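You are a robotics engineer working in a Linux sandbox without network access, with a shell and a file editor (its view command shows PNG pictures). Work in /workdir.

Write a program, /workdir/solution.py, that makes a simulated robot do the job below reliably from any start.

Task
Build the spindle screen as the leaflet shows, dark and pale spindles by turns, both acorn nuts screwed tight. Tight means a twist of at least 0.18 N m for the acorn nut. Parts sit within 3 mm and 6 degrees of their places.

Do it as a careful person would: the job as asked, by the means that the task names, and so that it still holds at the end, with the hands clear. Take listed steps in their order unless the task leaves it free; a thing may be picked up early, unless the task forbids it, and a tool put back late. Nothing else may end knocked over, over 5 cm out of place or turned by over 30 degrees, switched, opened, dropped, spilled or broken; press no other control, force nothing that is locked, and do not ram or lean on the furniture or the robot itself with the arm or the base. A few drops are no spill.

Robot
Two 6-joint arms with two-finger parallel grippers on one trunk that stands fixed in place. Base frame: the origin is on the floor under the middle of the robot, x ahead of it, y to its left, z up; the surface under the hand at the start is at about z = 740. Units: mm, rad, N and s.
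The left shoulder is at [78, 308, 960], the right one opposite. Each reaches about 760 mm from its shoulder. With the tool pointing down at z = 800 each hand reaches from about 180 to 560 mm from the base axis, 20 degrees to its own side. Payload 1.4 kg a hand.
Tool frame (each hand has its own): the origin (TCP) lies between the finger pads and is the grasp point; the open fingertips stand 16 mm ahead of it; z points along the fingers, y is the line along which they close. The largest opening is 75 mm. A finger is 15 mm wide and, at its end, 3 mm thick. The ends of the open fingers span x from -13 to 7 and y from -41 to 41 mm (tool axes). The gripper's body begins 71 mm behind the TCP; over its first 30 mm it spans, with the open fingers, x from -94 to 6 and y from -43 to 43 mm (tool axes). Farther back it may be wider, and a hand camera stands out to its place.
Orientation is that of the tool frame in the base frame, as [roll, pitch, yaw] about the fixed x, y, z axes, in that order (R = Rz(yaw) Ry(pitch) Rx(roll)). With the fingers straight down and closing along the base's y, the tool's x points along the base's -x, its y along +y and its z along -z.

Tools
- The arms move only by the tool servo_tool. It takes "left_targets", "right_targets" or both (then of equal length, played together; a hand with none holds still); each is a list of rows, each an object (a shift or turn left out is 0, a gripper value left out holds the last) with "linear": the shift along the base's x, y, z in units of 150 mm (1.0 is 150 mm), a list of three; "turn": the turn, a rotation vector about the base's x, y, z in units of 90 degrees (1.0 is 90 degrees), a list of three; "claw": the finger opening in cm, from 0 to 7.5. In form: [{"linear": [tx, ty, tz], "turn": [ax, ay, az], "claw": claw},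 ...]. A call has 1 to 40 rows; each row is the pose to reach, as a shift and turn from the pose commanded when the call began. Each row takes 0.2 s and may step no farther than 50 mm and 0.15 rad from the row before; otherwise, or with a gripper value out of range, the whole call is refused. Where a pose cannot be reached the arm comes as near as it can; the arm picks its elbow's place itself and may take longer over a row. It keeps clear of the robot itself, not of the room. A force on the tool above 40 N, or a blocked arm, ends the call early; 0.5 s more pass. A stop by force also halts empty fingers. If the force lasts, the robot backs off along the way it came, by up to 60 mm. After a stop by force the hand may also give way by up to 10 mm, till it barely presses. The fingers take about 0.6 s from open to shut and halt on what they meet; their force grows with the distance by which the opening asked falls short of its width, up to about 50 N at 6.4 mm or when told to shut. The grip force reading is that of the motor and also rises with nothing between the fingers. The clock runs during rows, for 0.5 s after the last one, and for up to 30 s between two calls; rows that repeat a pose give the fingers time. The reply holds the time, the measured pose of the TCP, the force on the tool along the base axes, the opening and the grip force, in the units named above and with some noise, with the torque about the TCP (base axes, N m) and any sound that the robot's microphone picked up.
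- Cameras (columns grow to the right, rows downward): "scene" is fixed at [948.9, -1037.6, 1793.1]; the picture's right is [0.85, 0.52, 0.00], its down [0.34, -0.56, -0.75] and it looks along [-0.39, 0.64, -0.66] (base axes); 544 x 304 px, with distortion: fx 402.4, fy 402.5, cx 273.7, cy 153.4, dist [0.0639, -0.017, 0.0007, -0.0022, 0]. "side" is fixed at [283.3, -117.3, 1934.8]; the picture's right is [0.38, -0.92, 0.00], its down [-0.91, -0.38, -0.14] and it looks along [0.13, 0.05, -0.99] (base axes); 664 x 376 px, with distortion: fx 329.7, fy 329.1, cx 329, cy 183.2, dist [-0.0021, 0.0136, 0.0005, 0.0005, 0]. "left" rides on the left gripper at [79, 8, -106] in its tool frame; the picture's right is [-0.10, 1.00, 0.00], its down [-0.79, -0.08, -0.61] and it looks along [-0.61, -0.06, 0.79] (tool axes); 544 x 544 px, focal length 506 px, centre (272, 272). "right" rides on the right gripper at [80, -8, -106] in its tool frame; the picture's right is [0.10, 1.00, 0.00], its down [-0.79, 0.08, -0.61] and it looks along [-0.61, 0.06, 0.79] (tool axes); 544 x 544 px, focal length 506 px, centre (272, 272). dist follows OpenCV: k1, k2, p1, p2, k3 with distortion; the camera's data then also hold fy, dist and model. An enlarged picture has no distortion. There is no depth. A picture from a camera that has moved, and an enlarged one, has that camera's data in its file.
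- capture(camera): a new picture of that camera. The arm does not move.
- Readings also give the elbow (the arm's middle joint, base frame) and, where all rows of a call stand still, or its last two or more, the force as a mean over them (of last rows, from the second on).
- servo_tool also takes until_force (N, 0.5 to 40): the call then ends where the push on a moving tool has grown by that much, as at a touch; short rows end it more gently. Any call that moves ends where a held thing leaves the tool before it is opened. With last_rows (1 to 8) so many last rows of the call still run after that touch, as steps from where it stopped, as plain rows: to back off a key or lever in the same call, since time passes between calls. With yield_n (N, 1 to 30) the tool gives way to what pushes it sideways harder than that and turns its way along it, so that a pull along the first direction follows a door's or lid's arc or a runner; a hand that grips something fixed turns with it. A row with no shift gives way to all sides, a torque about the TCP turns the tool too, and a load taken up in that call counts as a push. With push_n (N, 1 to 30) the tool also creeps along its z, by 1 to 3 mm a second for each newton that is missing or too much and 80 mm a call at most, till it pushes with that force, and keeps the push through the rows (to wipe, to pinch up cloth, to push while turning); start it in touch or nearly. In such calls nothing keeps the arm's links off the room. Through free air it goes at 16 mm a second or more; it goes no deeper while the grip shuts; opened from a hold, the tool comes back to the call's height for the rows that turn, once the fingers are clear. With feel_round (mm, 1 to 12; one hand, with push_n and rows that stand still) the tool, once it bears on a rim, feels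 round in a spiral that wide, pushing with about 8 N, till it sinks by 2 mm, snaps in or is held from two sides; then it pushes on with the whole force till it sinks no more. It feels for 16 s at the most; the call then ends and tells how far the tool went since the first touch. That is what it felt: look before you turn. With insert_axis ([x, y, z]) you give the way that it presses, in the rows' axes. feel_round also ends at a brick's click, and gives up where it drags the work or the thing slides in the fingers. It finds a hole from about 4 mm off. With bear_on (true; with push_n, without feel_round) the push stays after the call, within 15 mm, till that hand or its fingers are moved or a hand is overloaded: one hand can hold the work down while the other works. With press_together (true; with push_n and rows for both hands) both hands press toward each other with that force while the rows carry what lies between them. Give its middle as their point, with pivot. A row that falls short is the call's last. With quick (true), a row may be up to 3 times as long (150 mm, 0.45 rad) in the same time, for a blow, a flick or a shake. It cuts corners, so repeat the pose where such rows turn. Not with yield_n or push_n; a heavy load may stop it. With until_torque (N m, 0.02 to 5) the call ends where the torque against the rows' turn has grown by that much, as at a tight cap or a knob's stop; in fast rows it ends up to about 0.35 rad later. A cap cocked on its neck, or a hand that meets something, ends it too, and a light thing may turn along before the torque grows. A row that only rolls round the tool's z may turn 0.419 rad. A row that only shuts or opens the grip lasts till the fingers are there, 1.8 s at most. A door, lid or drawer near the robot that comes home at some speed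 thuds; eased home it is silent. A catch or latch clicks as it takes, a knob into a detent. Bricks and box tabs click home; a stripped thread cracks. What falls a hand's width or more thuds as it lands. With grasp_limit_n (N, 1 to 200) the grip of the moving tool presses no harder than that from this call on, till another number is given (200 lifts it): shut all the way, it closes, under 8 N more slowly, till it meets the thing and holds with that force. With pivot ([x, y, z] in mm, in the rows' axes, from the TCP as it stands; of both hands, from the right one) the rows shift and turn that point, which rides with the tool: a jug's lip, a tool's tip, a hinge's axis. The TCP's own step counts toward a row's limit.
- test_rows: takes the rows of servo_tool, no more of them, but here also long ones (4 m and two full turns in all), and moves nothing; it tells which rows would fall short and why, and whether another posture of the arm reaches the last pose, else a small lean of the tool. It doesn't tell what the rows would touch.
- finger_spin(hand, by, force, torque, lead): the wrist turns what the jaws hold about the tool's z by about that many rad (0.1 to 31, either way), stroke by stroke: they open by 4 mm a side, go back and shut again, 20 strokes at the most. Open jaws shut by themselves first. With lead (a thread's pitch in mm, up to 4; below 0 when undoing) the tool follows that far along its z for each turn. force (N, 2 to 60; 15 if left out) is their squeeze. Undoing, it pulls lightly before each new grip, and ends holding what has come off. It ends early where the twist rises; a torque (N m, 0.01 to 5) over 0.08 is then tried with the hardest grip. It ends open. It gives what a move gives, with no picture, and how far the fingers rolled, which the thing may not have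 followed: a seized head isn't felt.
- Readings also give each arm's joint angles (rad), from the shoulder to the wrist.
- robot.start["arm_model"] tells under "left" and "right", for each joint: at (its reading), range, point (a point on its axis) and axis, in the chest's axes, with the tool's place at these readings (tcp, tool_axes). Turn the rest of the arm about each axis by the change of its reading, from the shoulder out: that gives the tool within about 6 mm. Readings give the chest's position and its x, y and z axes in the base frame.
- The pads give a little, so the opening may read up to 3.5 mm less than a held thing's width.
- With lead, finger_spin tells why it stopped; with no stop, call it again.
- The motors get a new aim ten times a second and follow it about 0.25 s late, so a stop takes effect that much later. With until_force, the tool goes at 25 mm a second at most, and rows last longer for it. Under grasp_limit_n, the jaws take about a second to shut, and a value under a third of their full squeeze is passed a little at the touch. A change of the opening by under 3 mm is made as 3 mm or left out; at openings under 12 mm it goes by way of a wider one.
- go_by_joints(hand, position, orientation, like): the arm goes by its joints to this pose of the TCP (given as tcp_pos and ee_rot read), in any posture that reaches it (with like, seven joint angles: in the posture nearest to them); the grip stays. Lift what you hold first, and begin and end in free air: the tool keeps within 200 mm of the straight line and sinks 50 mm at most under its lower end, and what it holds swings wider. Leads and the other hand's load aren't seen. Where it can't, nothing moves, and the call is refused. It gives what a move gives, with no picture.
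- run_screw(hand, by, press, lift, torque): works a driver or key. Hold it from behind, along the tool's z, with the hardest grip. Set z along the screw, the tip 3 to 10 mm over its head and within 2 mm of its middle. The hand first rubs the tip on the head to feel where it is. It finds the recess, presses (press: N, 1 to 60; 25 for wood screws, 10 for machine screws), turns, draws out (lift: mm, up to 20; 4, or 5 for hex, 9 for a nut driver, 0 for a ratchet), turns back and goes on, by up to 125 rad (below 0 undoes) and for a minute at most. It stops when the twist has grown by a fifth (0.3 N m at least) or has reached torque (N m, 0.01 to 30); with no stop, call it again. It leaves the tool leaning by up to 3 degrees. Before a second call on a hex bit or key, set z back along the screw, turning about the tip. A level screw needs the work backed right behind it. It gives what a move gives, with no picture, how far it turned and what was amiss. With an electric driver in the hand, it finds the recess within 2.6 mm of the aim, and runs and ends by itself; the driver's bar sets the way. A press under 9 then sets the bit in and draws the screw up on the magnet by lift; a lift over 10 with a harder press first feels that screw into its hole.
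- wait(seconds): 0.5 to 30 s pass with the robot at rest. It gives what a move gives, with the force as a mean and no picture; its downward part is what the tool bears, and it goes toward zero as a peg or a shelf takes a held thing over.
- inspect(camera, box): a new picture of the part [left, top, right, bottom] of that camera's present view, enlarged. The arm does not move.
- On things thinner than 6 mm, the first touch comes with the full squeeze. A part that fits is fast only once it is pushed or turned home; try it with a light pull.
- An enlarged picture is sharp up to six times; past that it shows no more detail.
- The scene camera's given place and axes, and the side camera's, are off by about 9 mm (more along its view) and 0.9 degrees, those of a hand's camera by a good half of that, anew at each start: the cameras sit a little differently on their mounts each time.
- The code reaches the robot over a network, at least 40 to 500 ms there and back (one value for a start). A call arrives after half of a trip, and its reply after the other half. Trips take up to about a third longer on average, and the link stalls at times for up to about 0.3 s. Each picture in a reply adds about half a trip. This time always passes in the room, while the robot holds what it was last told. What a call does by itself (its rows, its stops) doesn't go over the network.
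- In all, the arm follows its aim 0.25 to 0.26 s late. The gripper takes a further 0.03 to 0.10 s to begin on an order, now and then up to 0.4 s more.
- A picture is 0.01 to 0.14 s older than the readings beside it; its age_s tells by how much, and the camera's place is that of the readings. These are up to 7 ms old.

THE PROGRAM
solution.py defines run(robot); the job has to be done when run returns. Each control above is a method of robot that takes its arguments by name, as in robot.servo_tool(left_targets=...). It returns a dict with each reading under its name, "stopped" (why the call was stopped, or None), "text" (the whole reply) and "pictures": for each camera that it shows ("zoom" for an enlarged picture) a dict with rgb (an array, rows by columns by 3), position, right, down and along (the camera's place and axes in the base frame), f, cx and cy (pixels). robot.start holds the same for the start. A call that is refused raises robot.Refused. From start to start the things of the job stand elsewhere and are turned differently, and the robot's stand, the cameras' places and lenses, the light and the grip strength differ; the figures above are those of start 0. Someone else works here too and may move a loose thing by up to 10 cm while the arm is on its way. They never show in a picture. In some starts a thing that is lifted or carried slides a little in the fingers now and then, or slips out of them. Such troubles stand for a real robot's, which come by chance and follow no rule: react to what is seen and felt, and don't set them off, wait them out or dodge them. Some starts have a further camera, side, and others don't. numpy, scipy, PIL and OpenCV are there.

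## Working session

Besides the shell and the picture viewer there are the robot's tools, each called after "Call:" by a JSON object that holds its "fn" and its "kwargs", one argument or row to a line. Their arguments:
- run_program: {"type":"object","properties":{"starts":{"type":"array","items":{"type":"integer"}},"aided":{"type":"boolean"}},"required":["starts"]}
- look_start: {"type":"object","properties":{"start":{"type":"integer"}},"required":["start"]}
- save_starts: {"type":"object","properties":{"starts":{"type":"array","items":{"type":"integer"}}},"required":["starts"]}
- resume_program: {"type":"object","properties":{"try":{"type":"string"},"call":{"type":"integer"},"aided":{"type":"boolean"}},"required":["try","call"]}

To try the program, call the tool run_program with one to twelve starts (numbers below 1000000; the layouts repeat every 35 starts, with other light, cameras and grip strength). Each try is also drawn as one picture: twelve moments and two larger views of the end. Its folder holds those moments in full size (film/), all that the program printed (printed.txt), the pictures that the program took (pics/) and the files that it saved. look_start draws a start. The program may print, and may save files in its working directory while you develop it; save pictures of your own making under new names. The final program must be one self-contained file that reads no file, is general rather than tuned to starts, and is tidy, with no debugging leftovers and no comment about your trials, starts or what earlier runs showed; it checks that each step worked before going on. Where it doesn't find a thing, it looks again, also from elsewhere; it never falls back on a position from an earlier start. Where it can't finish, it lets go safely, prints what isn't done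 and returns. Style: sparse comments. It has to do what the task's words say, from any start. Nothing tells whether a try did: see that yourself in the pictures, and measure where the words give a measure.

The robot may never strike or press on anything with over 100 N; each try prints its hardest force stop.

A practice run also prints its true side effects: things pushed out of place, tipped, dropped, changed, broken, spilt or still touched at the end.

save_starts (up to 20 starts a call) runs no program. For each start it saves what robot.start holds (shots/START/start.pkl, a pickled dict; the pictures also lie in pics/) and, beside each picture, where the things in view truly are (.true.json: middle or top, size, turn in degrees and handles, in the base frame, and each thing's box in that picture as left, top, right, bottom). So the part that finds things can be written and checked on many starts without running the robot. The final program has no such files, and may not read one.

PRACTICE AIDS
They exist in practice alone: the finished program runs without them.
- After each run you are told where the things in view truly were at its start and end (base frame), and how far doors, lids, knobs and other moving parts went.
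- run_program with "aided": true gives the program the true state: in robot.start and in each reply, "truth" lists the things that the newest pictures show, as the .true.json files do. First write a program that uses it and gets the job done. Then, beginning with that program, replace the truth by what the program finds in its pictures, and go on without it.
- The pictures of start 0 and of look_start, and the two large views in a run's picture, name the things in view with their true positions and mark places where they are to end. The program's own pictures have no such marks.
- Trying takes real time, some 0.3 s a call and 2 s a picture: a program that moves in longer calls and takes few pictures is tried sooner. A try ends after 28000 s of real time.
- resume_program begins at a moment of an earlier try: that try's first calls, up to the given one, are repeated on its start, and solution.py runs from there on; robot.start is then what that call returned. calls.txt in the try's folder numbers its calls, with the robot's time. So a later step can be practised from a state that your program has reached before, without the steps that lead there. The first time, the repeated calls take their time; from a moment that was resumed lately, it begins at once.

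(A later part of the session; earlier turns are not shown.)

```bash
cd /workdir; cat dev/src/1_base.py; cat dev/src/2*.py
```

```text
"""Builds the spindle screen.

One Kalman filter holds the poses of the parts and the errors of arms and cameras. Pictures
correct it by fitting the parts' outlines; every move is planned and checked against it.
"""
import itertools
from contextlib import suppress
from functools import partial

import cv2
import numpy as np
from numpy.linalg import inv, norm
from scipy.spatial import ConvexHull, cKDTree
from scipy.spatial.transform import Rotation

TABLE = 740.0
UP = np.array([0.0, 0.0, 1.0])
DEG = np.pi / 180

# Sizes of the kit, in mm. Each part's frame lies under its middle, with x along its length.
HOLES = 42.0 * np.arange(-3, 4)
ROD_X, ROD_TOP = 168.0, 207.0
PLINTH_TOP, RAIL_HEIGHT = 34.0, 22.0
LOWER_LEVEL, UPPER_LEVEL = 92.0, 172.0
THREAD_START, PITCH, NUT_HOME = 201.0, 1.25, UPPER_LEVEL + RAIL_HEIGHT
NUT_OPENING, TIGHT = 45.0, 0.18
PIN, SPINDLE_LENGTH = 10.0, 78.0
SLOTS = [(x, -27.5) for x in (-75, -25, 25, 75)] + [(x, 27.5) for x in (-50, 0, 50)]
SPINDLE_END = [(2.4, 0), (4, 3), (4, 10), (7.5, 10), (7.5, 14), (5, 17.5)]
SPINDLE_HALF = {
    "dark": SPINDLE_END + [(5.6, 23), (7.5, 27), (5.1, 29.6), (9.1, 34), (9.8, 39)],
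    "pale": SPINDLE_END + [(8, 21), (9, 26), (7.7, 30.8), (4.8, 35), (8, 37), (8, 39)],
}
ROD_PROFILE = [(5, PLINTH_TOP), (5, 191), (4, 193), (4, 205.5), (3, ROD_TOP)]
NUT_PROFILE = [(10.5, 0), (12.4, 2), (13.1, 5), (13.5, 14), (10.6, 24.5), (5, 30), (0.3, 35.6)]


class Trouble(Exception):
    """A step that could not be done, and the part that should be looked at again."""

    def __init__(self, message, suspect=None):
        super().__init__(message)
        self.suspect = suspect


# ---------------------------------------------------------------- geometry

def unit(v):
    return v / (norm(v, axis=-1, keepdims=True) + 1e-12)


def rot(vector):
    return cv2.Rodrigues(np.array(vector, float))[0]


def rotvec(R):
    return Rotation.from_matrix(R).as_rotvec()


def pose(p=(0, 0, 0), R=np.eye(3)):
    T = np.eye(4)
    T[:3, :3], T[:3, 3] = R, p
    return T


def flat(x, y, yaw, z=TABLE):
    return pose((x, y, z), rot(yaw * UP))


def raised(T, height):
    return pose(height * UP) @ T


def apply(T, X):
    return np.asarray(X, float) @ T[..., :3, :3].swapaxes(-1, -2) + (T[:3, 3] if T.ndim == 2 else T[:, None, :3, 3])


def difference(A, B):
    """The shift and the turn that take pose A to pose B."""
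    return np.r_[B[:3, 3] - A[:3, 3], rotvec(B[:3, :3] @ A[:3, :3].T)]


def shifted(T, change):
    return pose(T[:3, 3] + change[:3], rot(change[3:]) @ T[:3, :3])


def way(A, B):
    change = difference(A, B)
    return max(norm(change[:3]), 200 * norm(change[3:]))


def between(A, B, count):
    change = difference(A, B)
    return [shifted(A, change * (k + 1) / count) for k in range(count)]


def line(A, B, step=20.0):
    return between(A, B, int(way(A, B) / step) + 1)


def backed(T, distance):
    return T @ pose((0, 0, -distance))


def wrap(angle, period=2 * np.pi):
    return (angle + period / 2) % period - period / 2


def yaw_of(T):
    return np.arctan2(T[1, 0], T[0, 0])


def tilt_of(T):
    return np.arccos(np.clip(T[2, 2], -1, 1))


def tool_pose(p, heading, lean):
    """Fingers down and the camera looking along heading; lean swings the fingers that way."""
    return pose(p, rot(heading * UP) @ rot((0, -lean, 0)) @ np.diag([-1.0, 1.0, -1.0]))


def corners(lo, hi):
    return np.array(list(itertools.product(*zip(lo, hi))), float)


# A shape gives its outline from an eye as points, directions and outward normals, tells which
# points it hides, how far points are from it, and stands in for itself as a cloud of balls.

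class Hull:
    def __init__(self, points, lines=()):
        self.points, self.lines = np.array(points, float), lines
        planes = ConvexHull(self.points).equations
        self.planes = planes[np.unique(planes.round(4), axis=0, return_index=True)[1]]

    def outline(self, eye, step):
        found = []
        for a, b, first, last, count in self.lines:
            a, b = self.points[a], self.points[b]
            X = a + np.linspace(first, last, count)[:, None] * (b - a)
            D = np.tile(unit(b - a), (count, 1))
            N = unit(np.cross(D, X - eye))
            found.append((X, D, N * np.sign(N @ (a - self.points.mean(0)))[:, None]))
        return found

    def heights(self, X):
        return X @ self.planes[:, :3].T + self.planes[:, 3]

    def distance(self, X):
        return self.heights(X).max(-1)

    def hides(self, X, eye, skin=0.05):
        a, b = self.heights(X) + skin, self.heights(eye) + skin
        t = a / np.where(np.abs(a - b) < 1e-9, 1e-9, a - b)
        enter, leave = np.where(a > 0, t, 0).max(1), np.where(b > 0, t, 1).min(1)
        return (enter < leave) & ~((a > 0) & (b > 0)).any(1)


class Box(Hull):
    def __init__(self, lo, hi, bevel=0.0):
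        super().__init__(corners(lo, hi))
        self.lo, self.hi, self.bevel = np.array(lo, float), np.array(hi, float), bevel

    def outline(self, eye, step):
        lo, hi, found = self.lo + self.bevel, self.hi - self.bevel, []
        for a, sb, sc in itertools.product(range(3), (-1, 1), (-1, 1)):
            b, c = (a + 1) % 3, (a + 2) % 3
            p = np.zeros(3)
            p[b], p[c] = (hi if sb > 0 else lo)[b], (hi if sc > 0 else lo)[c]
            faces = int(sb * (eye[b] - p[b]) > 0) + int(sc * (eye[c] - p[c]) > 0)
            if faces == 1 or (faces == 2 and not self.bevel):
                t = np.arange(lo[a] + step / 2, hi[a], step)
                D = np.tile(np.eye(3)[a], (len(t), 1))
                X = p + t[:, None] * D
                N = unit(np.cross(D, X - eye))
                N *= np.sign(N[:, b] * sb + N[:, c] * sc + 1e-9)[:, None]
                found.append((X + self.bevel * N, D, N))
        return found

    def hides(self, X, eye):
        return super().hides(X, eye, 0.3 * self.bevel + 0.05)

    def balls(self):
        x, y = (np.linspace(a, b, int((b - a) / 14) + 2) for a, b in zip(self.lo[:2], self.hi[:2]))
        return np.array([(a, b, self.hi[2], 0) for a in x for b in y])


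class Rim:
    def __init__(self, at, radius):
        self.at, self.radius = np.array(at, float), radius

    def outline(self, eye, step):
        if eye[2] - self.at[2] < 0.2 * norm(eye - self.at) or step > 2.5 * self.radius:
            return []
        a = np.arange(16) * np.pi / 8
        N = np.c_[np.cos(a), np.sin(a), 0 * a]
        return [(self.at + self.radius * N, np.cross(UP, N), N)]


class Lathe:
    def __init__(self, profile, at=(0, 0, 0)):
        self.r, self.z = np.array(profile, float).T
        self.at = np.array(at, float)
        self.levels = np.unique(np.r_[np.arange(self.z[0], self.z[-1]), self.z])
        self.radii = np.maximum(*(np.interp(self.levels + d, self.z, self.r) for d in (-1e-3, 1e-3)))
        self.points = self.at + np.array([(r * np.cos(a), r * np.sin(a), z)
                                          for r, z in profile for a in np.arange(8) * np.pi / 4])

    def outline(self, eye, step):
        e = eye - self.at
        r, z = np.r_[0, self.r, 0], np.r_[self.z[0], self.z, self.z[-1]]
        dr, dz = np.diff(r), np.diff(z)
        length = np.hypot(dr, dz) + 1e-9
        nr, nz = dz / length, -dr / length
        # Each cone face is in view within this angle of the eye's bearing.
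        cosine = (nr * r[:-1] - nz * (e[2] - z[:-1])) / (np.maximum(nr, 1e-6) * (np.hypot(*e[:2]) + 1e-9))
        span = np.arccos(np.clip(cosine, -1, 1))
        rows = []
        for k in range(len(dr)):
            if abs(cosine[k]) < 1 and length[k] > 0.8:
                n = int(np.ceil(length[k] / (step if length[k] > 30 else 0.5 * step)))
                rows += [(r[k] + t * dr[k], z[k] + t * dz[k], span[k], nr[k], nz[k], 0)
                         for t in (np.arange(n) + 0.5) / n]
            if k and dr[k - 1] * dz[k] > dz[k - 1] * dr[k]:
                n = int(abs(span[k] - span[k - 1]) * r[k] / (0.5 * step) + 0.5)
                normal = nr[k] + nr[k - 1], nz[k] + nz[k - 1]
                rows += [(r[k], z[k], span[k - 1] + t * (span[k] - span[k - 1]), *normal, 1)
                         for t in (np.arange(n) + 0.5) / max(n, 1)]
        if not rows:
            return []
        r, z, span, nr, nz, ring = np.tile(rows, (2, 1)).T
        bearing = np.arctan2(e[1], e[0]) + span * np.repeat([1, -1], len(rows))
        c, s = np.cos(bearing), np.sin(bearing)
        X = np.c_[r * c, r * s, z] + self.at
        D = np.where(ring[:, None] > 0, np.c_[-s, c, 0 * c], np.c_[-nz * c, -nz * s, nr])
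        N = unit(np.cross(D, X - eye))
        N *= np.sign((N * np.c_[nr * c, nr * s, nz]).sum(1))[:, None]
        beside = X + 0.5 * N
        free = ~self.hides(beside + 100 * unit(beside - eye), eye)
        return [(X[free], D[free], N[free])]

    def distance(self, X):
        X = X - self.at
        beyond = np.maximum(self.z[0] - X[..., 2], X[..., 2] - self.z[-1])
        return np.maximum(np.hypot(X[..., 0], X[..., 1]) - np.interp(X[..., 2], self.levels, self.radii), beyond)

    def hides(self, X, eye):
        P, d = X - self.at, eye - X
        t = np.clip(-(P[:, :2] * d[:, :2]).sum(1) / ((d[:, :2] ** 2).sum(1) + 1e-9), 0, 1)
        nearest = P + t[:, None] * d
        gap = np.hypot(nearest[:, 0], nearest[:, 1])
        hidden = gap < np.interp(nearest[:, 2], self.levels, self.radii, 0, 0)
        k = np.flatnonzero((gap < self.r.max()) & ~hidden)
        P, d = P[k], d[k]
        t = (self.levels - P[:, 2:]) / np.where(np.abs(d[:, 2:]) < 1e-6, 1e-6, d[:, 2:])
        inside = np.hypot(P[:, :1] + t * d[:, :1], P[:, 1:2] + t * d[:, 1:2]) < self.radii
        hidden[k] = (inside & (t > 0) & (t < 1)).any(1)
        return hidden

    def balls(self):
        z = np.arange(self.z[-1] - 3, self.z[0], -6.0)
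        return np.c_[self.at + np.outer(z, UP), np.interp(z, self.levels, self.radii)]


# ---------------------------------------------------------------- what is known, and how well

class Belief:
    """Joint Gaussian over small errors of all frames."""

    def __init__(self):
        self.frames, self.P = [], np.zeros((0, 0))

    def add(self, frame, count):
        self.frames.append(frame)
        self.P = np.pad(self.P, (0, count))
        return np.arange(len(self.P) - count, len(self.P))

    def nudge(self, delta):
        for frame in self.frames:
            if delta[frame.slots].any():
                frame.nudge(delta[frame.slots])

    def posterior(self, information):
        P = np.linalg.solve(np.eye(len(self.P)) + self.P @ information, self.P)
        return (P + P.T) / 2

    def save(self):
        return self.P.copy(), [dict(vars(frame)) for frame in self.frames]

    def restore(self, saved):
        self.P = saved[0].copy()
        for frame, values in zip(self.frames, saved[1]):
            vars(frame).update(values)


def spread(across, up, tilt, turn):
    """Standard deviations of a pose, from mm and degrees."""
    return np.array([across, across, up, tilt * DEG, tilt * DEG, turn * DEG])


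class Frame:
    def __init__(self, belief, parent, T, sd):
        self.belief, self.slots = belief, belief.add(self, len(sd))
        self.place(parent, T, sd)

    def place(self, parent, T, sd):
        self.parent, self.T = parent, T
        self.belief.P[self.slots], self.belief.P[:, self.slots] = 0, 0
        self.loosen(sd)

    def attach(self, parent):
        """Hands the frame to a new parent as it stands, with what is known of it."""
        A = self.twists() - (0 if parent is None else parent.twists())
        self.parent, self.T = parent, self.world() if parent is None else inv(parent.world()) @ self.world()
        J = np.eye(len(self.belief.P))
        J[self.slots] = np.linalg.solve(self.own_twists(), A)
        self.belief.P = J @ self.belief.P @ J.T

    def loosen(self, sd):
        self.belief.P[self.slots, self.slots] += np.square(sd)

    def nudge(self, delta):
        self.T = self.T @ pose(delta[:3], rot(delta[3:]))

    def world(self):
        return self.T if self.parent is None else self.parent.world() @ self.T

    def own_twists(self):
        W = self.world()
        axes = W[:3, :3].T
        return np.block([[axes, 0 * axes], [np.cross(W[:3, 3], axes), axes]]).T

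    def twists(self):
        """How each error moves this frame: a point X goes by v + w x X, with (v, w) a column."""
        A = np.zeros((6, len(self.belief.P))) if self.parent is None else self.parent.twists()
        A[:, self.slots] = self.own_twists()
        return A

    def doubt(self, other, point):
        """Largest standard deviation of one of this frame's points, relative to another frame."""
        A = self.twists() - other.twists()
        A = A[:3] + np.cross(A[3:].T, apply(self.world(), point)).T
        return np.sqrt(np.linalg.eigvalsh(A @ self.belief.P @ A.T)[-1])


class Body(Frame):
    def __init__(self, belief, name, solids, rims=(), patches=(), on_side=None):
        super().__init__(belief, None, pose(), np.zeros(6))
        self.name, self.solids, self.rims, self.patches = name, solids, list(rims), patches
        self.known, self.dropped, self.on_side = False, False, on_side
        self.points = np.vstack([solid.points for solid in solids])
        self.balls = np.vstack([solid.balls() for solid in solids if type(solid) is not Hull] or [np.zeros((0, 4))])

    def put(self, parent, T, sd):
        self.place(parent, T, sd)
        self.known = True

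    def fallen(self):
        return self.parent is None and tilt_of(self.T) > 60 * DEG

    def ground(self):
        """The upright frame on the table under a loose body, whichever way up it lies."""
        T = self.T @ inv(self.on_side) if self.fallen() else self.T
        return flat(*T[:2, 3], yaw_of(T))

    def level(self):
        """Takes a twist from its own axes to upright ones, which differ once it has fallen."""
        return np.kron(np.eye(2), rot(-yaw_of(self.T) * UP) @ self.T[:3, :3] if self.fallen() else np.eye(3))

    def loosen(self, sd):
        self.belief.P[np.ix_(self.slots, self.slots)] += self.level().T * np.square(sd) @ self.level()

    def present(self):
        return self.known and (not isinstance(self.parent, Body) or self.parent.present())

    def root(self):
        return self.parent.root() if isinstance(self.parent, Body) else self

    def at(self, *point):
        return apply(self.world(), point or (0, 0, 0))

    def cloud(self, T=None):
        return np.c_[apply(self.world() if T is None else T, self.balls[:, :3]), self.balls[:, 3]]


class Trunk:
    """The robot's platform, shoulders and mast."""

    def __init__(self, front):
        self.platform = Box((-300, -432, 795), (front, 432, 859))
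        posts = [(60, -300, 1010, 42), (60, 300, 1010, 42), (-45, 0, 1500, 52)]
        self.solids = [self.platform] + [Lathe([(r, 859), (r, top)], (x, y, 0)) for x, y, top, r in posts]
        rim = [(front, y) for y in range(-432, 433, 9)] + [(x, y) for x in range(0, front, 9) for y in (-432, 432)]
        self.cloud = np.array([(x, y, z, 0) for x, y in rim for z in (795, 859)] +
                              [(x, y, z, r) for x, y, top, r in posts for z in range(870, top - 10, 20)], float)


# With a margin for what the cameras don't know of its place, and as the robot's own guard has it.
TRUNK, GUARD = Trunk(170), Trunk(162)


def make_plinth(belief):
    solids = [Box((-200, -50, 0), (200, 50, 20), 4), Box((-190, -26, 20), (190, 26, PLINTH_TOP))]
    rods = [Lathe(ROD_PROFILE, (x, 0, 0)) for x in (-ROD_X, ROD_X)]
    return Body(belief, "plinth", solids + rods, [Rim((x, 0, PLINTH_TOP), 4.2) for x in HOLES],
                [("red", np.vstack([solid.points for solid in solids]))])


def make_rail(belief, inlaid):
    rims = [Rim((x, 0, RAIL_HEIGHT), 5.9 if inlaid else 5.7) for x in (-ROD_X, ROD_X)]
    if inlaid:
        bar, slab = Box((-185, -13, 0), (185, 13, 13)), Box((-190, -17, 13), (190, 17, RAIL_HEIGHT))
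        inlay = corners((-145, -10, RAIL_HEIGHT), (145, 10, RAIL_HEIGHT))
        return Body(belief, "inlaid rail", [slab, bar], rims,
                    [("red", np.vstack([bar.points, slab.points])), ("bright", inlay)],
                    pose((0, 11, 12.4), rot((73 * DEG, 0, 0))))
    bar = Box((-185, -13, 0), (185, 13, RAIL_HEIGHT))
    rims += [Rim((x, 0, RAIL_HEIGHT), 4.5) for x in HOLES]
    return Body(belief, "pierced rail", [bar], rims, [("red", bar.points)], pose((0, 11, 13), rot((90 * DEG, 0, 0))))


def is_rail(body):
    return "rail" in body.name


def make_rack(belief, shade):
    block = Box((-98, -50, 0), (98, 50, 20))
    return Body(belief, shade + " rack", [block], [], [("yellow", block.points)])


def make_spindle(belief, shade):
    half = SPINDLE_HALF[shade]
    profile = half + [(r, SPINDLE_LENGTH - z) for r, z in half[-2::-1]]
    return Body(belief, shade + " spindle", [Lathe(profile)])


def make_nut(belief):
    acorn = Lathe(NUT_PROFILE)
    return Body(belief, "nut", [acorn], [], [("yellow", acorn.points)], pose((-14, 0, 13), rot((0, 90 * DEG, 0))))


# ---------------------------------------------------------------- arms

# From each joint to the next, the joints' axes and their ranges.
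LINKS = np.array([(0, 0, 0), (20, 0, 0), (0, 0, 264), (-60, 0, 245), (0, 0, 74), (0, 0, 0), (44, 0, 166.4)])
AXES = np.eye(3)[[2, 1, 1, 1, 0, 2]]
LOWEST = np.array([-2.5, -1.53, 0.03, -1.536, -1.53, -2.06])
HIGHEST = np.array([2.5, 2.05, 3.04, 1.536, 1.53, 2.06])

# One finger, with y counted from its pad, and the edges of it that the hand's camera sees.
FINGER = np.array([(6.19, 0, 16), (6.65, 2.74, 16.94), (6.64, 7.65, -11.1), (6.6, 24.59, -51.69),
                   (-17.03, 0, 2.18), (-4.4, 0, 16), (-57.28, 2.75, -42.03), (6.19, 0, -58), (-70, 0, -58),
                   (-70, 25, -58), (6.6, 25, -58), (-4.4, 2.74, 16.5)])
FINGER_EDGES = [(1, 2, 0.15, 0.85, 8), (2, 3, 0.1, 0.7, 12), (0, 1, 0.3, 0.7, 2), (5, 4, 0.3, 0.8, 3),
                (4, 6, 0.1, 0.9, 12)]
PAD_MIDDLE = np.array([-2.5, 0, 7.5])
PALM = Box((-94, -46, -101), (7, 46, -57))
HAND_BALLS = np.array([(-44, 0, z, 33) for z in (-115, -140, -166)] + [(x, 0, -116, 12) for x in range(0, 71, 14)])


class Joints(Frame):
    """The arm's chain; its errors are offsets of the joints and their give under gravity."""

    def __init__(self, belief, base):
        super().__init__(belief, base, pose(), DEG * np.array([0.3, 0.5, 0.7, 3, 0.7, 1.5, 0.04, 0.08, 0.2, 0.25]))
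        self.errors = DEG * np.array([0, 0, 0, 0, 0, 0, 0.04, 0.1, 0.4, 0.5])
        self.q, self.load = np.zeros(6), 0.0

    @staticmethod
    def chain(q):
        """The six joints' frames and the tool's, along the first axis."""
        turns = Rotation.from_rotvec((q[..., None] * AXES).reshape(-1, 3)).as_matrix()
        frames = np.tile(np.eye(4), q.shape[:-1] + (7, 1, 1))
        frames[..., :3, 3], frames[..., :6, :3, :3] = LINKS, turns.reshape(q.shape + (3, 3))
        return np.array(list(itertools.accumulate(np.moveaxis(frames, -3, 0), np.matmul)))

    @staticmethod
    def solve(T):
        """Joint angles for tool poses, how many mm of stretch are to spare, and balls round the links."""
        R = T[..., :3, :3]
        wrist = T[..., :3, 3] - R @ LINKS[6]
        swing = np.arctan2(wrist[..., 1], wrist[..., 0])
        c, s = np.cos(swing)[..., None], np.sin(swing)[..., None]
        radial, across = c * R[..., 0, :] + s * R[..., 1, :], c * R[..., 1, :] - s * R[..., 0, :]
        pitch = np.arctan2(radial[..., 2], R[..., 2, 2]) % (2 * np.pi)
        r = np.hypot(wrist[..., 0], wrist[..., 1]) - LINKS[1, 0] - LINKS[4, 2] * np.sin(pitch)
        z = wrist[..., 2] - LINKS[4, 2] * np.cos(pitch)
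        upper, fore = LINKS[2, 2], norm(LINKS[3])
        bend = np.arccos(np.clip((r * r + z * z - upper ** 2 - fore ** 2) / (2 * upper * fore), -1, 1))
        shoulder = np.arctan2(r, z) - np.arctan2(fore * np.sin(bend), upper + fore * np.cos(bend))
        elbow = bend - np.arctan2(LINKS[3, 0], LINKS[3, 2])
        q = np.stack([swing, shoulder, elbow, pitch - shoulder - elbow, -np.arcsin(np.clip(across[..., 2], -1, 1)),
                      np.arctan2(across[..., 0], across[..., 1])], -1)
        top = upper * np.stack([np.sin(shoulder), np.cos(shoulder)])
        end = np.stack([r, z])
        ahead, aside = np.stack([np.sin(pitch), np.cos(pitch)]), np.stack([np.cos(pitch), -np.sin(pitch)])
        spots = [t * top for t in (0.2, 0.4, 0.6, 0.8)] + [top + t * (end - top) for t in np.linspace(0, 1, 7)]
        out, up = np.moveaxis(np.array(spots + [end + LINKS[4, 2] * ahead - 62 * aside]), 0, -1)
        out = out + LINKS[1, 0]
        return q, upper + fore - np.hypot(r, z), np.stack([out * c, out * s, up, np.full_like(up, 40)], -1)

    def error_map(self, q):
        F = self.chain(q)
        p = F[:, :3, 3]
        weights = [(1, (p[1] + p[2]) / 2, 12), (2, (p[2] + p[3]) / 2, 12), (3, p[4], 4),
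                   (5, apply(F[6], (-45, 0, -100)), 10), (5, p[6], self.load)]
        M = np.eye(6, 10)
        for j in range(1, 5):
            moment = sum(np.cross(at - p[j], -newtons * UP) for link, at, newtons in weights if link >= j)
            M[j, 5 + j] = moment @ F[j, :3, :3] @ AXES[j] / 1000
        return M

    def nudge(self, delta):
        self.errors = self.errors + delta
        self.T = self.chain(self.q + self.map @ self.errors)[6]

    def follow(self, q):
        self.q, self.map = q, self.error_map(q)
        self.nudge(0)

    def own_twists(self):
        F = self.parent.world() @ self.chain(self.q + self.map @ self.errors)[:6]
        axes = np.einsum("jab,jb->ja", F[:, :3, :3], AXES)
        return np.c_[np.cross(F[:, :3, 3], axes), axes].T @ self.map


class Arm(Frame):
    """The true tool frame. Its own error is what the chain's model misses; that fades as it moves."""

    WANDER = spread(0.5, 0.5, 0.12, 0.15)

    def __init__(self, belief, name, start):
        self.name, self.side = name, 1 if name == "left" else -1
        points = np.array(start["arm_model"][name]["point"]) + start["chest position"]
        self.foot = pose((points[0, 0], points[0, 1], points[1, 2]))
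        self.base = Frame(belief, None, self.foot, [15, 4, 6, 0.2 * DEG, 0.8 * DEG, 0.2 * DEG])
        self.joints = Joints(belief, self.base)
        super().__init__(belief, self.joints, pose(), self.WANDER)
        self.reading, self.opening, self.held, self.calibrated = None, None, None, False
        self.update(start)
        self.command, self.lag, self.free_twists, self.trail = self.reading, np.zeros(6), [0.1], []
        self.mount = inv(self.reading) @ camera_pose(start["pictures"][name])
        self.camera = Frame(belief, self, self.mount, spread(4, 10, 0.5, 0.5))
        self.balls = np.vstack([HAND_BALLS, np.r_[apply(self.mount, (0, 0, -14)), 18]])

    def update(self, reply):
        opening = reply[self.name + "_opening"]
        if opening != self.opening:
            self.opening, self.fingers = opening, fingers_at(opening)
        self.force, self.twist = np.array(reply[self.name + "_wrist_force"]), reply[self.name + "_moment"][2]
        self.squeeze = reply[self.name + "_gripper_force"]
        R = Rotation.from_euler("xyz", reply[self.name + "_ee_rot"]).as_matrix()
        self.read(pose(reply[self.name + "_tcp_pos"], R))

    def read(self, T):
        if self.reading is not None:
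            keep = np.exp(-way(self.reading, T) / 25)
            self.T = pose(keep * self.T[:3, 3], rot(keep * rotvec(self.T[:3, :3])))
            self.belief.P[self.slots] *= keep
            self.belief.P[:, self.slots] *= keep
            self.loosen(self.WANDER * np.sqrt(1 - keep ** 2))
        self.reading = T
        self.joints.follow(Joints.solve(inv(self.foot) @ T)[0])

    def reading_for(self, T):
        """What the readings say when the tool is truly at T."""
        q = self.posture(T @ inv(self.T))
        errors = self.joints.error_map(q.reshape(-1, 6).mean(0)) @ self.joints.errors
        return self.foot @ Joints.chain(q - errors)[6]

    def reach(self, T):
        """About how many mm the poses lie inside the arm's reach, and the links' balls there."""
        q, spare, balls = Joints.solve(inv(self.base.T) @ T)
        q = q - self.joints.map @ self.joints.errors
        balls[..., :3] = apply(self.base.T, balls[..., :3])
        return np.minimum(spare - 4, 200 * np.minimum(q - LOWEST, HIGHEST - q).min(-1)), balls

    def within_limits(self, command):
        q = Joints.solve(inv(self.foot) @ command)[0]
        allowed = np.clip(q, LOWEST + 0.012, HIGHEST - 0.012)
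        return command if (q == allowed).all() else self.foot @ Joints.chain(allowed)[6]

    def posture(self, T):
        return Joints.solve(inv(self.base.T) @ T)[0]

    def sweep(self, a, b):
        """Tool poses along a straight way through joint space."""
        probes = self.base.T @ Joints.chain(np.linspace(a, b, 5))[6]
        count = int(max(map(way, probes, probes[1:])) / 5) + 2
        return list(self.base.T @ Joints.chain(np.linspace(a, b, count)[1:])[6])

    def bearing(self, p):
        return np.arctan2(p[1] - self.foot[1, 3], p[0] - self.foot[0, 3])

    def hand_balls(self, poses):
        return np.dstack([apply(poses, self.balls[:, :3]), np.tile(self.balls[:, 3], (len(poses), 1))])

    def link_balls(self, T, margin=0.0):
        return np.vstack([self.reach(T)[1] + (0, 0, 0, margin), self.hand_balls(T[None])[0]])

    def cloud(self):
        ends = np.vstack([PALM.points] + [finger.points for finger in self.fingers])
        return np.vstack([self.link_balls(self.world(), 28), np.c_[apply(self.world(), ends), np.full(len(ends), 20)]])


def fingers_at(opening):
    """Each finger as two convex pieces, tip and root."""
    pieces = []
    for side in (1, -1):
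        points = (FINGER + (0, opening / 2, 0)) * (1, side, 1)
        knee = np.array([(-29, side * opening / 2, -11.1), (-29, side * (opening / 2 + 7.65), -11.1),
                         (6.19, side * opening / 2, -11.1), points[2]])
        pieces += [Hull(np.vstack([points[ends], knee])) for ends in ([0, 1, 4, 5, 11], [3, 6, 7, 8, 9, 10])]
    return pieces


SHUT_FINGERS = fingers_at(0)


def camera_pose(picture):
    u, _, v = np.linalg.svd(np.array([picture["right"], picture["down"], picture["along"]], float).T)
    return pose(picture["position"], u @ v)
```

```bash
cd /workdir; cat dev/src/3_vision.py
```

```text
# ---------------------------------------------------------------- pictures

class View:
    """A picture together with the frame of the camera that took it."""

    def __init__(self, name, picture, camera):
        self.name, self.camera, self.rgb = name, camera, picture["rgb"]
        self.f, self.centre = picture["f"], np.array([picture["cx"], picture["cy"]])
        self.size = np.array(self.rgb.shape[1::-1])
        self.light = cv2.GaussianBlur((self.rgb.astype(np.float32) / 255) ** 2.2, (0, 0), 0.7)
        self.maps, self.colours = {}, None

    def eye(self):
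        return self.camera.world()[:3, 3]

    def project(self, X):
        C = apply(inv(self.camera.world()), X)
        depth = np.maximum(C[..., 2], 1e-3)
        return C[..., :2] / depth[..., None] * self.f + self.centre, depth

    def covers(self, X, border=4):
        u, depth = self.project(X)
        return (depth > 20) & (u > border).all(-1) & (u < self.size - border).all(-1)

    def flow(self, X):
        """Pixel motion of points for a twist of their body."""
        u, depth = self.project(X)
        J = np.concatenate([np.tile(self.f * np.eye(2), (len(X), 1, 1)), (self.centre - u)[:, :, None]], 2)
        J = J / depth[:, None, None] @ self.camera.world()[:3, :3].T
        return np.concatenate([J, np.cross(X[:, None], J)], 2)

    def edges(self, u, normal, width):
        """Offset along the normal to the likeliest edge near each pixel, and that edge's strength."""
        reach = int(2 * width.max() + 1)
        k = np.arange(-reach - 0.5, reach + 0.75, 0.5)
        profile = 0
        for aside in (-1.2, 0, 1.2):
            xy = (u - 0.5 + aside * normal[:, ::-1] * (-1, 1))[:, None] + k[:, None] * normal[:, None]
            profile = profile + cv2.remap(self.light, xy.astype(np.float32), None, cv2.INTER_CUBIC,
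                                          borderMode=cv2.BORDER_REPLICATE) / 3
        level = 1.8 * (np.maximum(profile, 0).mean((1, 2)) + 0.004) ** 0.55
        G, k = contrast(profile[:, 2:] - profile[:, :-2]) / level[:, None], k[1:-1]
        peak = np.zeros(G.shape, bool)
        peak[:, 1:-1] = (G[:, 1:-1] >= G[:, 2:]) & (G[:, 1:-1] > G[:, :-2])
        merit = peak * G / (G + 0.02) * np.exp(-0.5 * (k / width[:, None]) ** 2)
        i, j = np.arange(len(u)), np.clip(merit.argmax(1), 1, len(k) - 2)
        a, b, c = G[i, j - 1], G[i, j], G[i, j + 1]
        return k[j] + 0.5 * np.clip(0.5 * (a - c) / (a - 2 * b + c - 1e-9), -1, 1), peak[i, j] * b

    def edge_maps(self, blur):
        """For eight directions, how much each pixel looks like an edge across that direction."""
        if blur not in self.maps:
            image = cv2.GaussianBlur(self.light, (0, 0), 0.8) ** 0.35
            gx, gy = (cv2.Sobel(image, cv2.CV_32F, a, 1 - a) / 8 for a in (1, 0))
            G = np.array([contrast(float(np.cos(a)) * gx + float(np.sin(a)) * gy) for a in np.arange(8) * np.pi / 8])
            G = G / (G + 0.02)
            G = G - 0.8 * np.roll(G, 4, 0)
            self.maps[blur] = np.array([np.pad(cv2.GaussianBlur(g, (0, 0), blur), 1) for g in G])
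        return self.maps[blur]

    def tints(self, X):
        """Log red/green, log green/blue and brightness where a grid of points shows."""
        image = cv2.GaussianBlur(self.rgb.astype(np.float32), (0, 0), 0.7) + 4
        u = np.clip(self.project(X)[0] - 0.5, -9, 9999).astype(np.float32)
        r, g, b = cv2.split(cv2.remap(image, u, None, cv2.INTER_LINEAR, borderMode=cv2.BORDER_REPLICATE))
        return np.log(r / g), np.log(g / b), g


def contrast(change):
    grey = change.mean(-1)
    return np.sqrt(grey ** 2 + 6 * ((change - grey[..., None]) ** 2).mean(-1))


class Grid:
    """Cells over the table top, as seen from above."""

    CELL = 3.0
    ORIGIN = np.array([90.0, -720.0])
    SHAPE = (270, 480)

    @classmethod
    def points(cls, height):
        xy = np.moveaxis(np.indices(cls.SHAPE), 0, -1) * cls.CELL + cls.ORIGIN
        return np.dstack([xy, np.full(cls.SHAPE, TABLE + height)])

    @classmethod
    def cells(cls, X):
        return np.round((X[..., :2] - cls.ORIGIN) / cls.CELL).astype(int)

    @staticmethod
    def fill(image, cells, value=1):
        return cv2.fillConvexPoly(image, cv2.convexHull(np.int32(cells[:, ::-1])), value)

    @classmethod
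    def cover(cls, shapes):
        mask = np.zeros(cls.SHAPE, np.uint8)
        for points in shapes:
            cls.fill(mask, cls.cells(points))
        return mask > 0

    @classmethod
    def distance(cls, mask):
        return cls.CELL * np.minimum(cv2.distanceTransform(np.uint8(mask == 0), cv2.DIST_L2, 5), 999)

    @classmethod
    def grown(cls, mask, mm):
        return cls.distance(mask) <= mm

    @classmethod
    def read(cls, image, X):
        return image[tuple(np.moveaxis(np.clip(cls.cells(X), 0, np.subtract(cls.SHAPE, 1)), -1, 0))]


class Vision:
    GOOD = 0.42
    LEVEL = 11.0

    def __init__(self, belief, arms, bodies):
        self.belief, self.arms, self.bodies = belief, arms, bodies
        self.random = np.random.default_rng(0)
        self.table_tint = {}

    def hidden(self, view, X, bodies=()):
        eye = view.eye()
        hidden = TRUNK.platform.hides(X, eye)
        for frame, solids in [(b, b.solids) for b in bodies] + [(a, a.fingers + [PALM]) for a in self.arms]:
            back = inv(frame.world())
            local, local_eye = apply(back, X), apply(back, eye)
            for solid in solids:
                hidden |= solid.hides(local, local_eye)
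        depth = norm(X - eye, axis=1)
        ray = (X - eye) / depth[:, None]
        for arm in self.arms:
            for ball in arm.link_balls(arm.world()) if view.camera.parent is not arm else ():
                along = ray @ (ball[:3] - eye)
                through = ((ball[:3] - eye) ** 2).sum() - along ** 2 < (ball[3] + 8) ** 2
                hidden |= through & (along > 0) & (along < depth)
        return hidden

    def outlines(self, view, bodies, screened=True):
        """For each body in view: points of its outline in its own frame, and their normals in the picture."""
        eye, rows, near = view.eye(), [], []
        for body in self.bodies if screened else bodies:
            W = body.world()
            if not body.present() or not view.covers(apply(W, np.vstack([body.points, body.balls[:, :3]])), -150).any():
                continue
            near.append(body)
            step = np.clip(10 * norm(W[:3, 3] - eye) / view.f, 3, 14)
            for shape in body.solids + body.rims if body in bodies else ():
                for X, D, N in shape.outline(apply(inv(W), eye), step):
                    rows.append(np.c_[X, apply(W, X), D @ W[:3, :3].T, N @ W[:3, :3].T, np.full(len(X), len(near) - 1)])
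        rows = np.vstack(rows + [np.zeros((0, 13))])
        rows = rows[view.covers(rows[:, 3:6])]
        if screened and len(rows):
            X = rows[:, 3:6]
            rows = rows[~self.hidden(view, X + 0.4 * rows[:, 9:12] + 0.5 * unit(eye - X), near)]
        along = view.project(rows[:, 3:6] + 0.1 * rows[:, 6:9])[0] - view.project(rows[:, 3:6])[0]
        normal = unit(along[:, ::-1] * (1, -1))
        return {body: (rows[k, :3], normal[k]) for i, body in enumerate(near) if (k := rows[:, 12] == i).sum() >= 6}

    def align(self, view, outlines, P):
        """Random search over the few ways in which these outlines may be far off, as P has it."""
        X = np.vstack([apply(body.world(), local) for body, (local, _) in outlines.items()])
        normal = np.vstack([n for _, n in outlines.values()])
        owner = np.repeat(np.arange(len(outlines)), [len(n) for _, n in outlines.values()])
        k = self.random.permutation(len(X))[:300]
        A = np.array([body.twists() - view.camera.twists() for body in outlines])
        G = (view.flow(X[k]) @ A[owner[k]]).reshape(2 * len(k), -1)
        variance, modes = np.linalg.eigh(G @ P @ G.T) if len(k) < 60 else self.main_modes(G, P)
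        keep = np.flatnonzero(variance > 1.8 ** 2 * len(k))[::-1][:6]
        if not len(keep):
            return np.zeros(len(P)), P
        modes, size = modes[:, keep], np.sqrt(variance[keep])
        pixels = size / np.sqrt(len(k))
        u = view.project(X[k])[0]
        direction = np.round(np.arctan2(normal[k, 1], normal[k, 0]) / (np.pi / 8)).astype(int) % 8
        z = 1.3 * self.random.normal(size=(int(np.clip(30 * np.prod(pixels / 1.5), 300, 9000)), len(keep)))
        for blur, stride in ((3.0, 3.0), (3.0, 2.0), (1.2, 1.2), (1.2, 0.6), (1.2, 0.0)):
            v = np.clip(u + (z @ (modes * size).T).reshape(len(z), -1, 2) + 1, 0, view.size + 1).astype(int)
            merit = view.edge_maps(blur)[direction, v[..., 1], v[..., 0]].mean(1) - 0.002 * (z * z).sum(1)
            best = z[np.argsort(-merit)[:25]]
            z = np.vstack([best, np.repeat(best, 40, 0) + self.random.normal(size=(1000, len(keep))) * stride / pixels])
        gain = P @ G.T @ modes / size
        return gain @ best[0], P - gain * (1 - (1.5 / pixels) ** 2) @ gain.T

    @staticmethod
    def main_modes(G, P):
        Q, R = np.linalg.qr(G)
        variance, modes = np.linalg.eigh(R @ P @ R.T)
        return variance, Q @ modes

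    def fit(self, view, bodies, first_guess=None, screened=True):
        """Fits the bodies' outlines to the picture. Gives each one's match, and the surprise in it."""
        belief = self.belief
        moved, P = np.zeros(len(belief.P)), belief.P if first_guess is None else first_guess
        outlines = self.outlines(view, bodies, screened)
        standing = [body for body in outlines if not any(body.parent is arm for arm in self.arms)]
        for group in [standing, standing] + [[body] for body in outlines]:
            if any(self.blur(view, body, outlines[body][0], P) > 3 for body in group if body in outlines):
                delta, narrowed = self.align(view, {body: outlines[body] for body in group if body in outlines}, P)
                belief.nudge(delta)
                moved = moved + delta
                P = narrowed + (0.02 * P if group is standing else 0)
                if group is standing:
                    outlines = self.outlines(view, bodies, screened)
        match, surprise = {}, 0.0
        for k, width in enumerate((4, 3, 2.2, 1.6, 1.2, 1, 1)):
            if k in (0, 4):
                outlines = self.outlines(view, bodies, screened)
            information, pull, match = np.zeros(P.shape), np.zeros(len(P)), {}
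            for body, (local, normal) in outlines.items():
                X, A = apply(body.world(), local), body.twists() - view.camera.twists()
                u, depth = view.project(X)
                rough = np.hypot(0.8, 0.12 * view.f / depth)
                offset, strength = view.edges(u, normal, np.hypot(width, 0.5 * rough))
                weight = strength / (strength + 0.02) / (1 + (offset / (0.55 * width)) ** 2) / rough ** 2
                weight *= min(1.0, 80 / len(X)) / width
                H = np.einsum("ni,nij->nj", normal, view.flow(X))
                normal_matrix = H.T @ (weight[:, None] * H)
                information += A.T @ normal_matrix @ A
                pull += A.T @ (H.T @ (weight * offset) + normal_matrix @ A @ moved)
                match[body] = np.mean((np.abs(offset) < rough) * np.clip(strength / 0.015 - 0.4, 0, 1)), len(X)
            P = belief.posterior(information)
            belief.nudge(P @ pull - moved)
            moved = P @ pull
            surprise = moved @ (pull - information @ moved)
        belief.P = P
        return match, surprise

    @staticmethod
    def blur(view, body, local, P):
        H = view.flow(apply(body.world(), local[::4])).reshape(-1, 6)
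        A = body.twists() - view.camera.twists()
        return np.sqrt(2 * np.mean((H @ (A @ P @ A.T) * H).sum(1)))

    def colours(self, view):
        """What each cell of the table looks like, as masks."""
        if view.colours is None or way(view.colours[0], view.camera.world()) > 2:
            view.colours = view.camera.world(), self.classify(view)
        return view.colours[1]

    def classify(self, view):
        X = Grid.points(self.LEVEL)
        seen = view.covers(X, 1)
        seen[seen] = ~self.hidden(view, X[seen])
        a, b, level = view.tints(X)
        if view.name not in self.table_tint:
            k = seen & (X[..., 0] > 250) & (level > 45)
            counts, *bins = np.histogram2d(a[k], b[k], 70, [(-0.7, 0.7)] * 2)
            i, j = np.unravel_index(cv2.GaussianBlur(counts, (0, 0), 1).argmax(), counts.shape)
            k &= np.hypot(a - bins[0][i] - 0.01, b - bins[1][j] - 0.01) < 0.06
            self.table_tint[view.name] = [np.median(c[k]) for c in (a, b, level)]
        a0, b0, level0 = self.table_tint[view.name]
        a, b = a - a0, b - b0
        table = seen & (np.abs(a + b) < 0.2) & (np.abs(a - b) < 0.2)
        red = seen & (a > 0.36) & (a > 0.2 + 0.42 * b)
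        yellow = seen & ~red & (b > 0.42) & (a > 0.15)
        bright = seen & ~(table | red | yellow) & (level > 0.4 * level0)
        return {"table": table, "red": red, "yellow": yellow, "bright": bright}

    def shadow(self, view, X):
        """Where points seem to lie on the level that the search looks at."""
        eye = view.eye()
        return eye + (X - eye) * ((TABLE + self.LEVEL - eye[2]) / np.minimum(X[:, 2] - eye[2], -20))[:, None]

    def search(self, view, colours, body, top, near=None):
        """Best place of a standing body by colour: its merit, its pose, and how sure that is."""
        X = Grid.points(0)
        allowed = Grid.grown(top, 6) if near is None else norm(X - near[:3, 3], axis=2) < 135
        taken = Grid.cover(self.shadow(view, apply(other.world(), solid.points))
                           for other in self.bodies if other is not body and other.present() for solid in other.solids)
        taken = Grid.grown(taken, 3) & ~colours["table"]
        free = ~taken & Grid.grown(top, 25)
        red, yellow, bright = (np.float32(colours[name] & free) for name in ("red", "yellow", "bright"))
        table, seen = np.float32(colours["table"]), np.float32(sum(colours.values()) > 0)
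        likeness = {"red": red - 0.5 * yellow - 0.5 * bright, "yellow": yellow + 0.3 * red - 0.3 * bright,
                    "bright": bright + 0.5 * (yellow - red), "any": red + bright}
        patches = [("any", body.points)] if body.dropped and len(body.patches) > 1 else body.patches
        layers = [likeness[name] - table - 0.5 * seen * ~free for name, _ in patches]
        layers.append(table - red - yellow + 0.5 * seen * ~free * (1 - table))
        hits = np.argwhere((likeness[patches[0][0]] > 0.5) & Grid.grown(allowed, np.abs(body.points).max()))
        if len(hits) < 12:
            return 0.0, pose(), np.zeros(3)
        half = int(np.hypot(*body.points[:, :2].max(0)) / Grid.CELL) + 18
        lo, hi = np.maximum(hits.min(0) - half // 2, 0), hits.max(0) + half // 2
        crop = np.s_[lo[0]:hi[0], lo[1]:hi[1]]
        middle = X[tuple(np.median(hits, 0).astype(int))][:2] if near is None else near[:2, 3]
        round_body = isinstance(body.solids[0], Lathe)
        yaws = np.arange(0, 180, 2.5) * DEG if near is None else yaw_of(near) + np.arange(-45, 46, 2.5) * DEG
        yaws = yaws[:1] if round_body else yaws
        merits = []
        for yaw in yaws:
            stencil = np.zeros((2 * half + 1,) * 2, np.uint8)
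            for k, (_, points) in enumerate(patches):
                shape = self.shadow(view, apply(flat(*middle, yaw), points))[:, :2] - middle
                Grid.fill(stencil, np.round(shape / Grid.CELL) + half, k + 1)
            core = stencil * ~Grid.grown(stencil == 0, 4)
            ring = Grid.grown(stencil, 14) & ~Grid.grown(stencil, 4)
            parts = [core == k + 1 for k in range(len(patches))] + [ring]
            shares = [0.55 / len(patches)] * len(patches) + [0.45]
            merit = 0
            for layer, part, share in zip(layers, parts, shares):
                fits, shown = (cv2.filter2D(np.float32(image[crop]), -1, np.float32(part / max(part.sum(), 1)),
                                            borderType=cv2.BORDER_CONSTANT) for image in (layer, seen))
                merit = merit + share * fits * (0.7 / np.maximum(shown, 0.35) + 0.3)
            merits.append(merit)
        merits = np.where(allowed[crop], merits, -1)
        k, i, j = np.nonzero(merits >= merits.max() - 0.015)
        close = np.c_[X[crop][i, j, :2], yaws[k]]
        best = close[merits[k, i, j].argmax()]
        T = flat(*best)
        off = np.c_[(close[:, :2] - best[:2]) @ T[:2, :2], wrap(close[:, 2] - best[2], np.pi)]
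        off = off[np.hypot(off[:, 0], off[:, 1]) < np.abs(body.points).max()]
        return merits.max(), T, np.hypot(np.sqrt((off ** 2).mean(0)), (4, 4, (15 if round_body else 1.5) * DEG))
```

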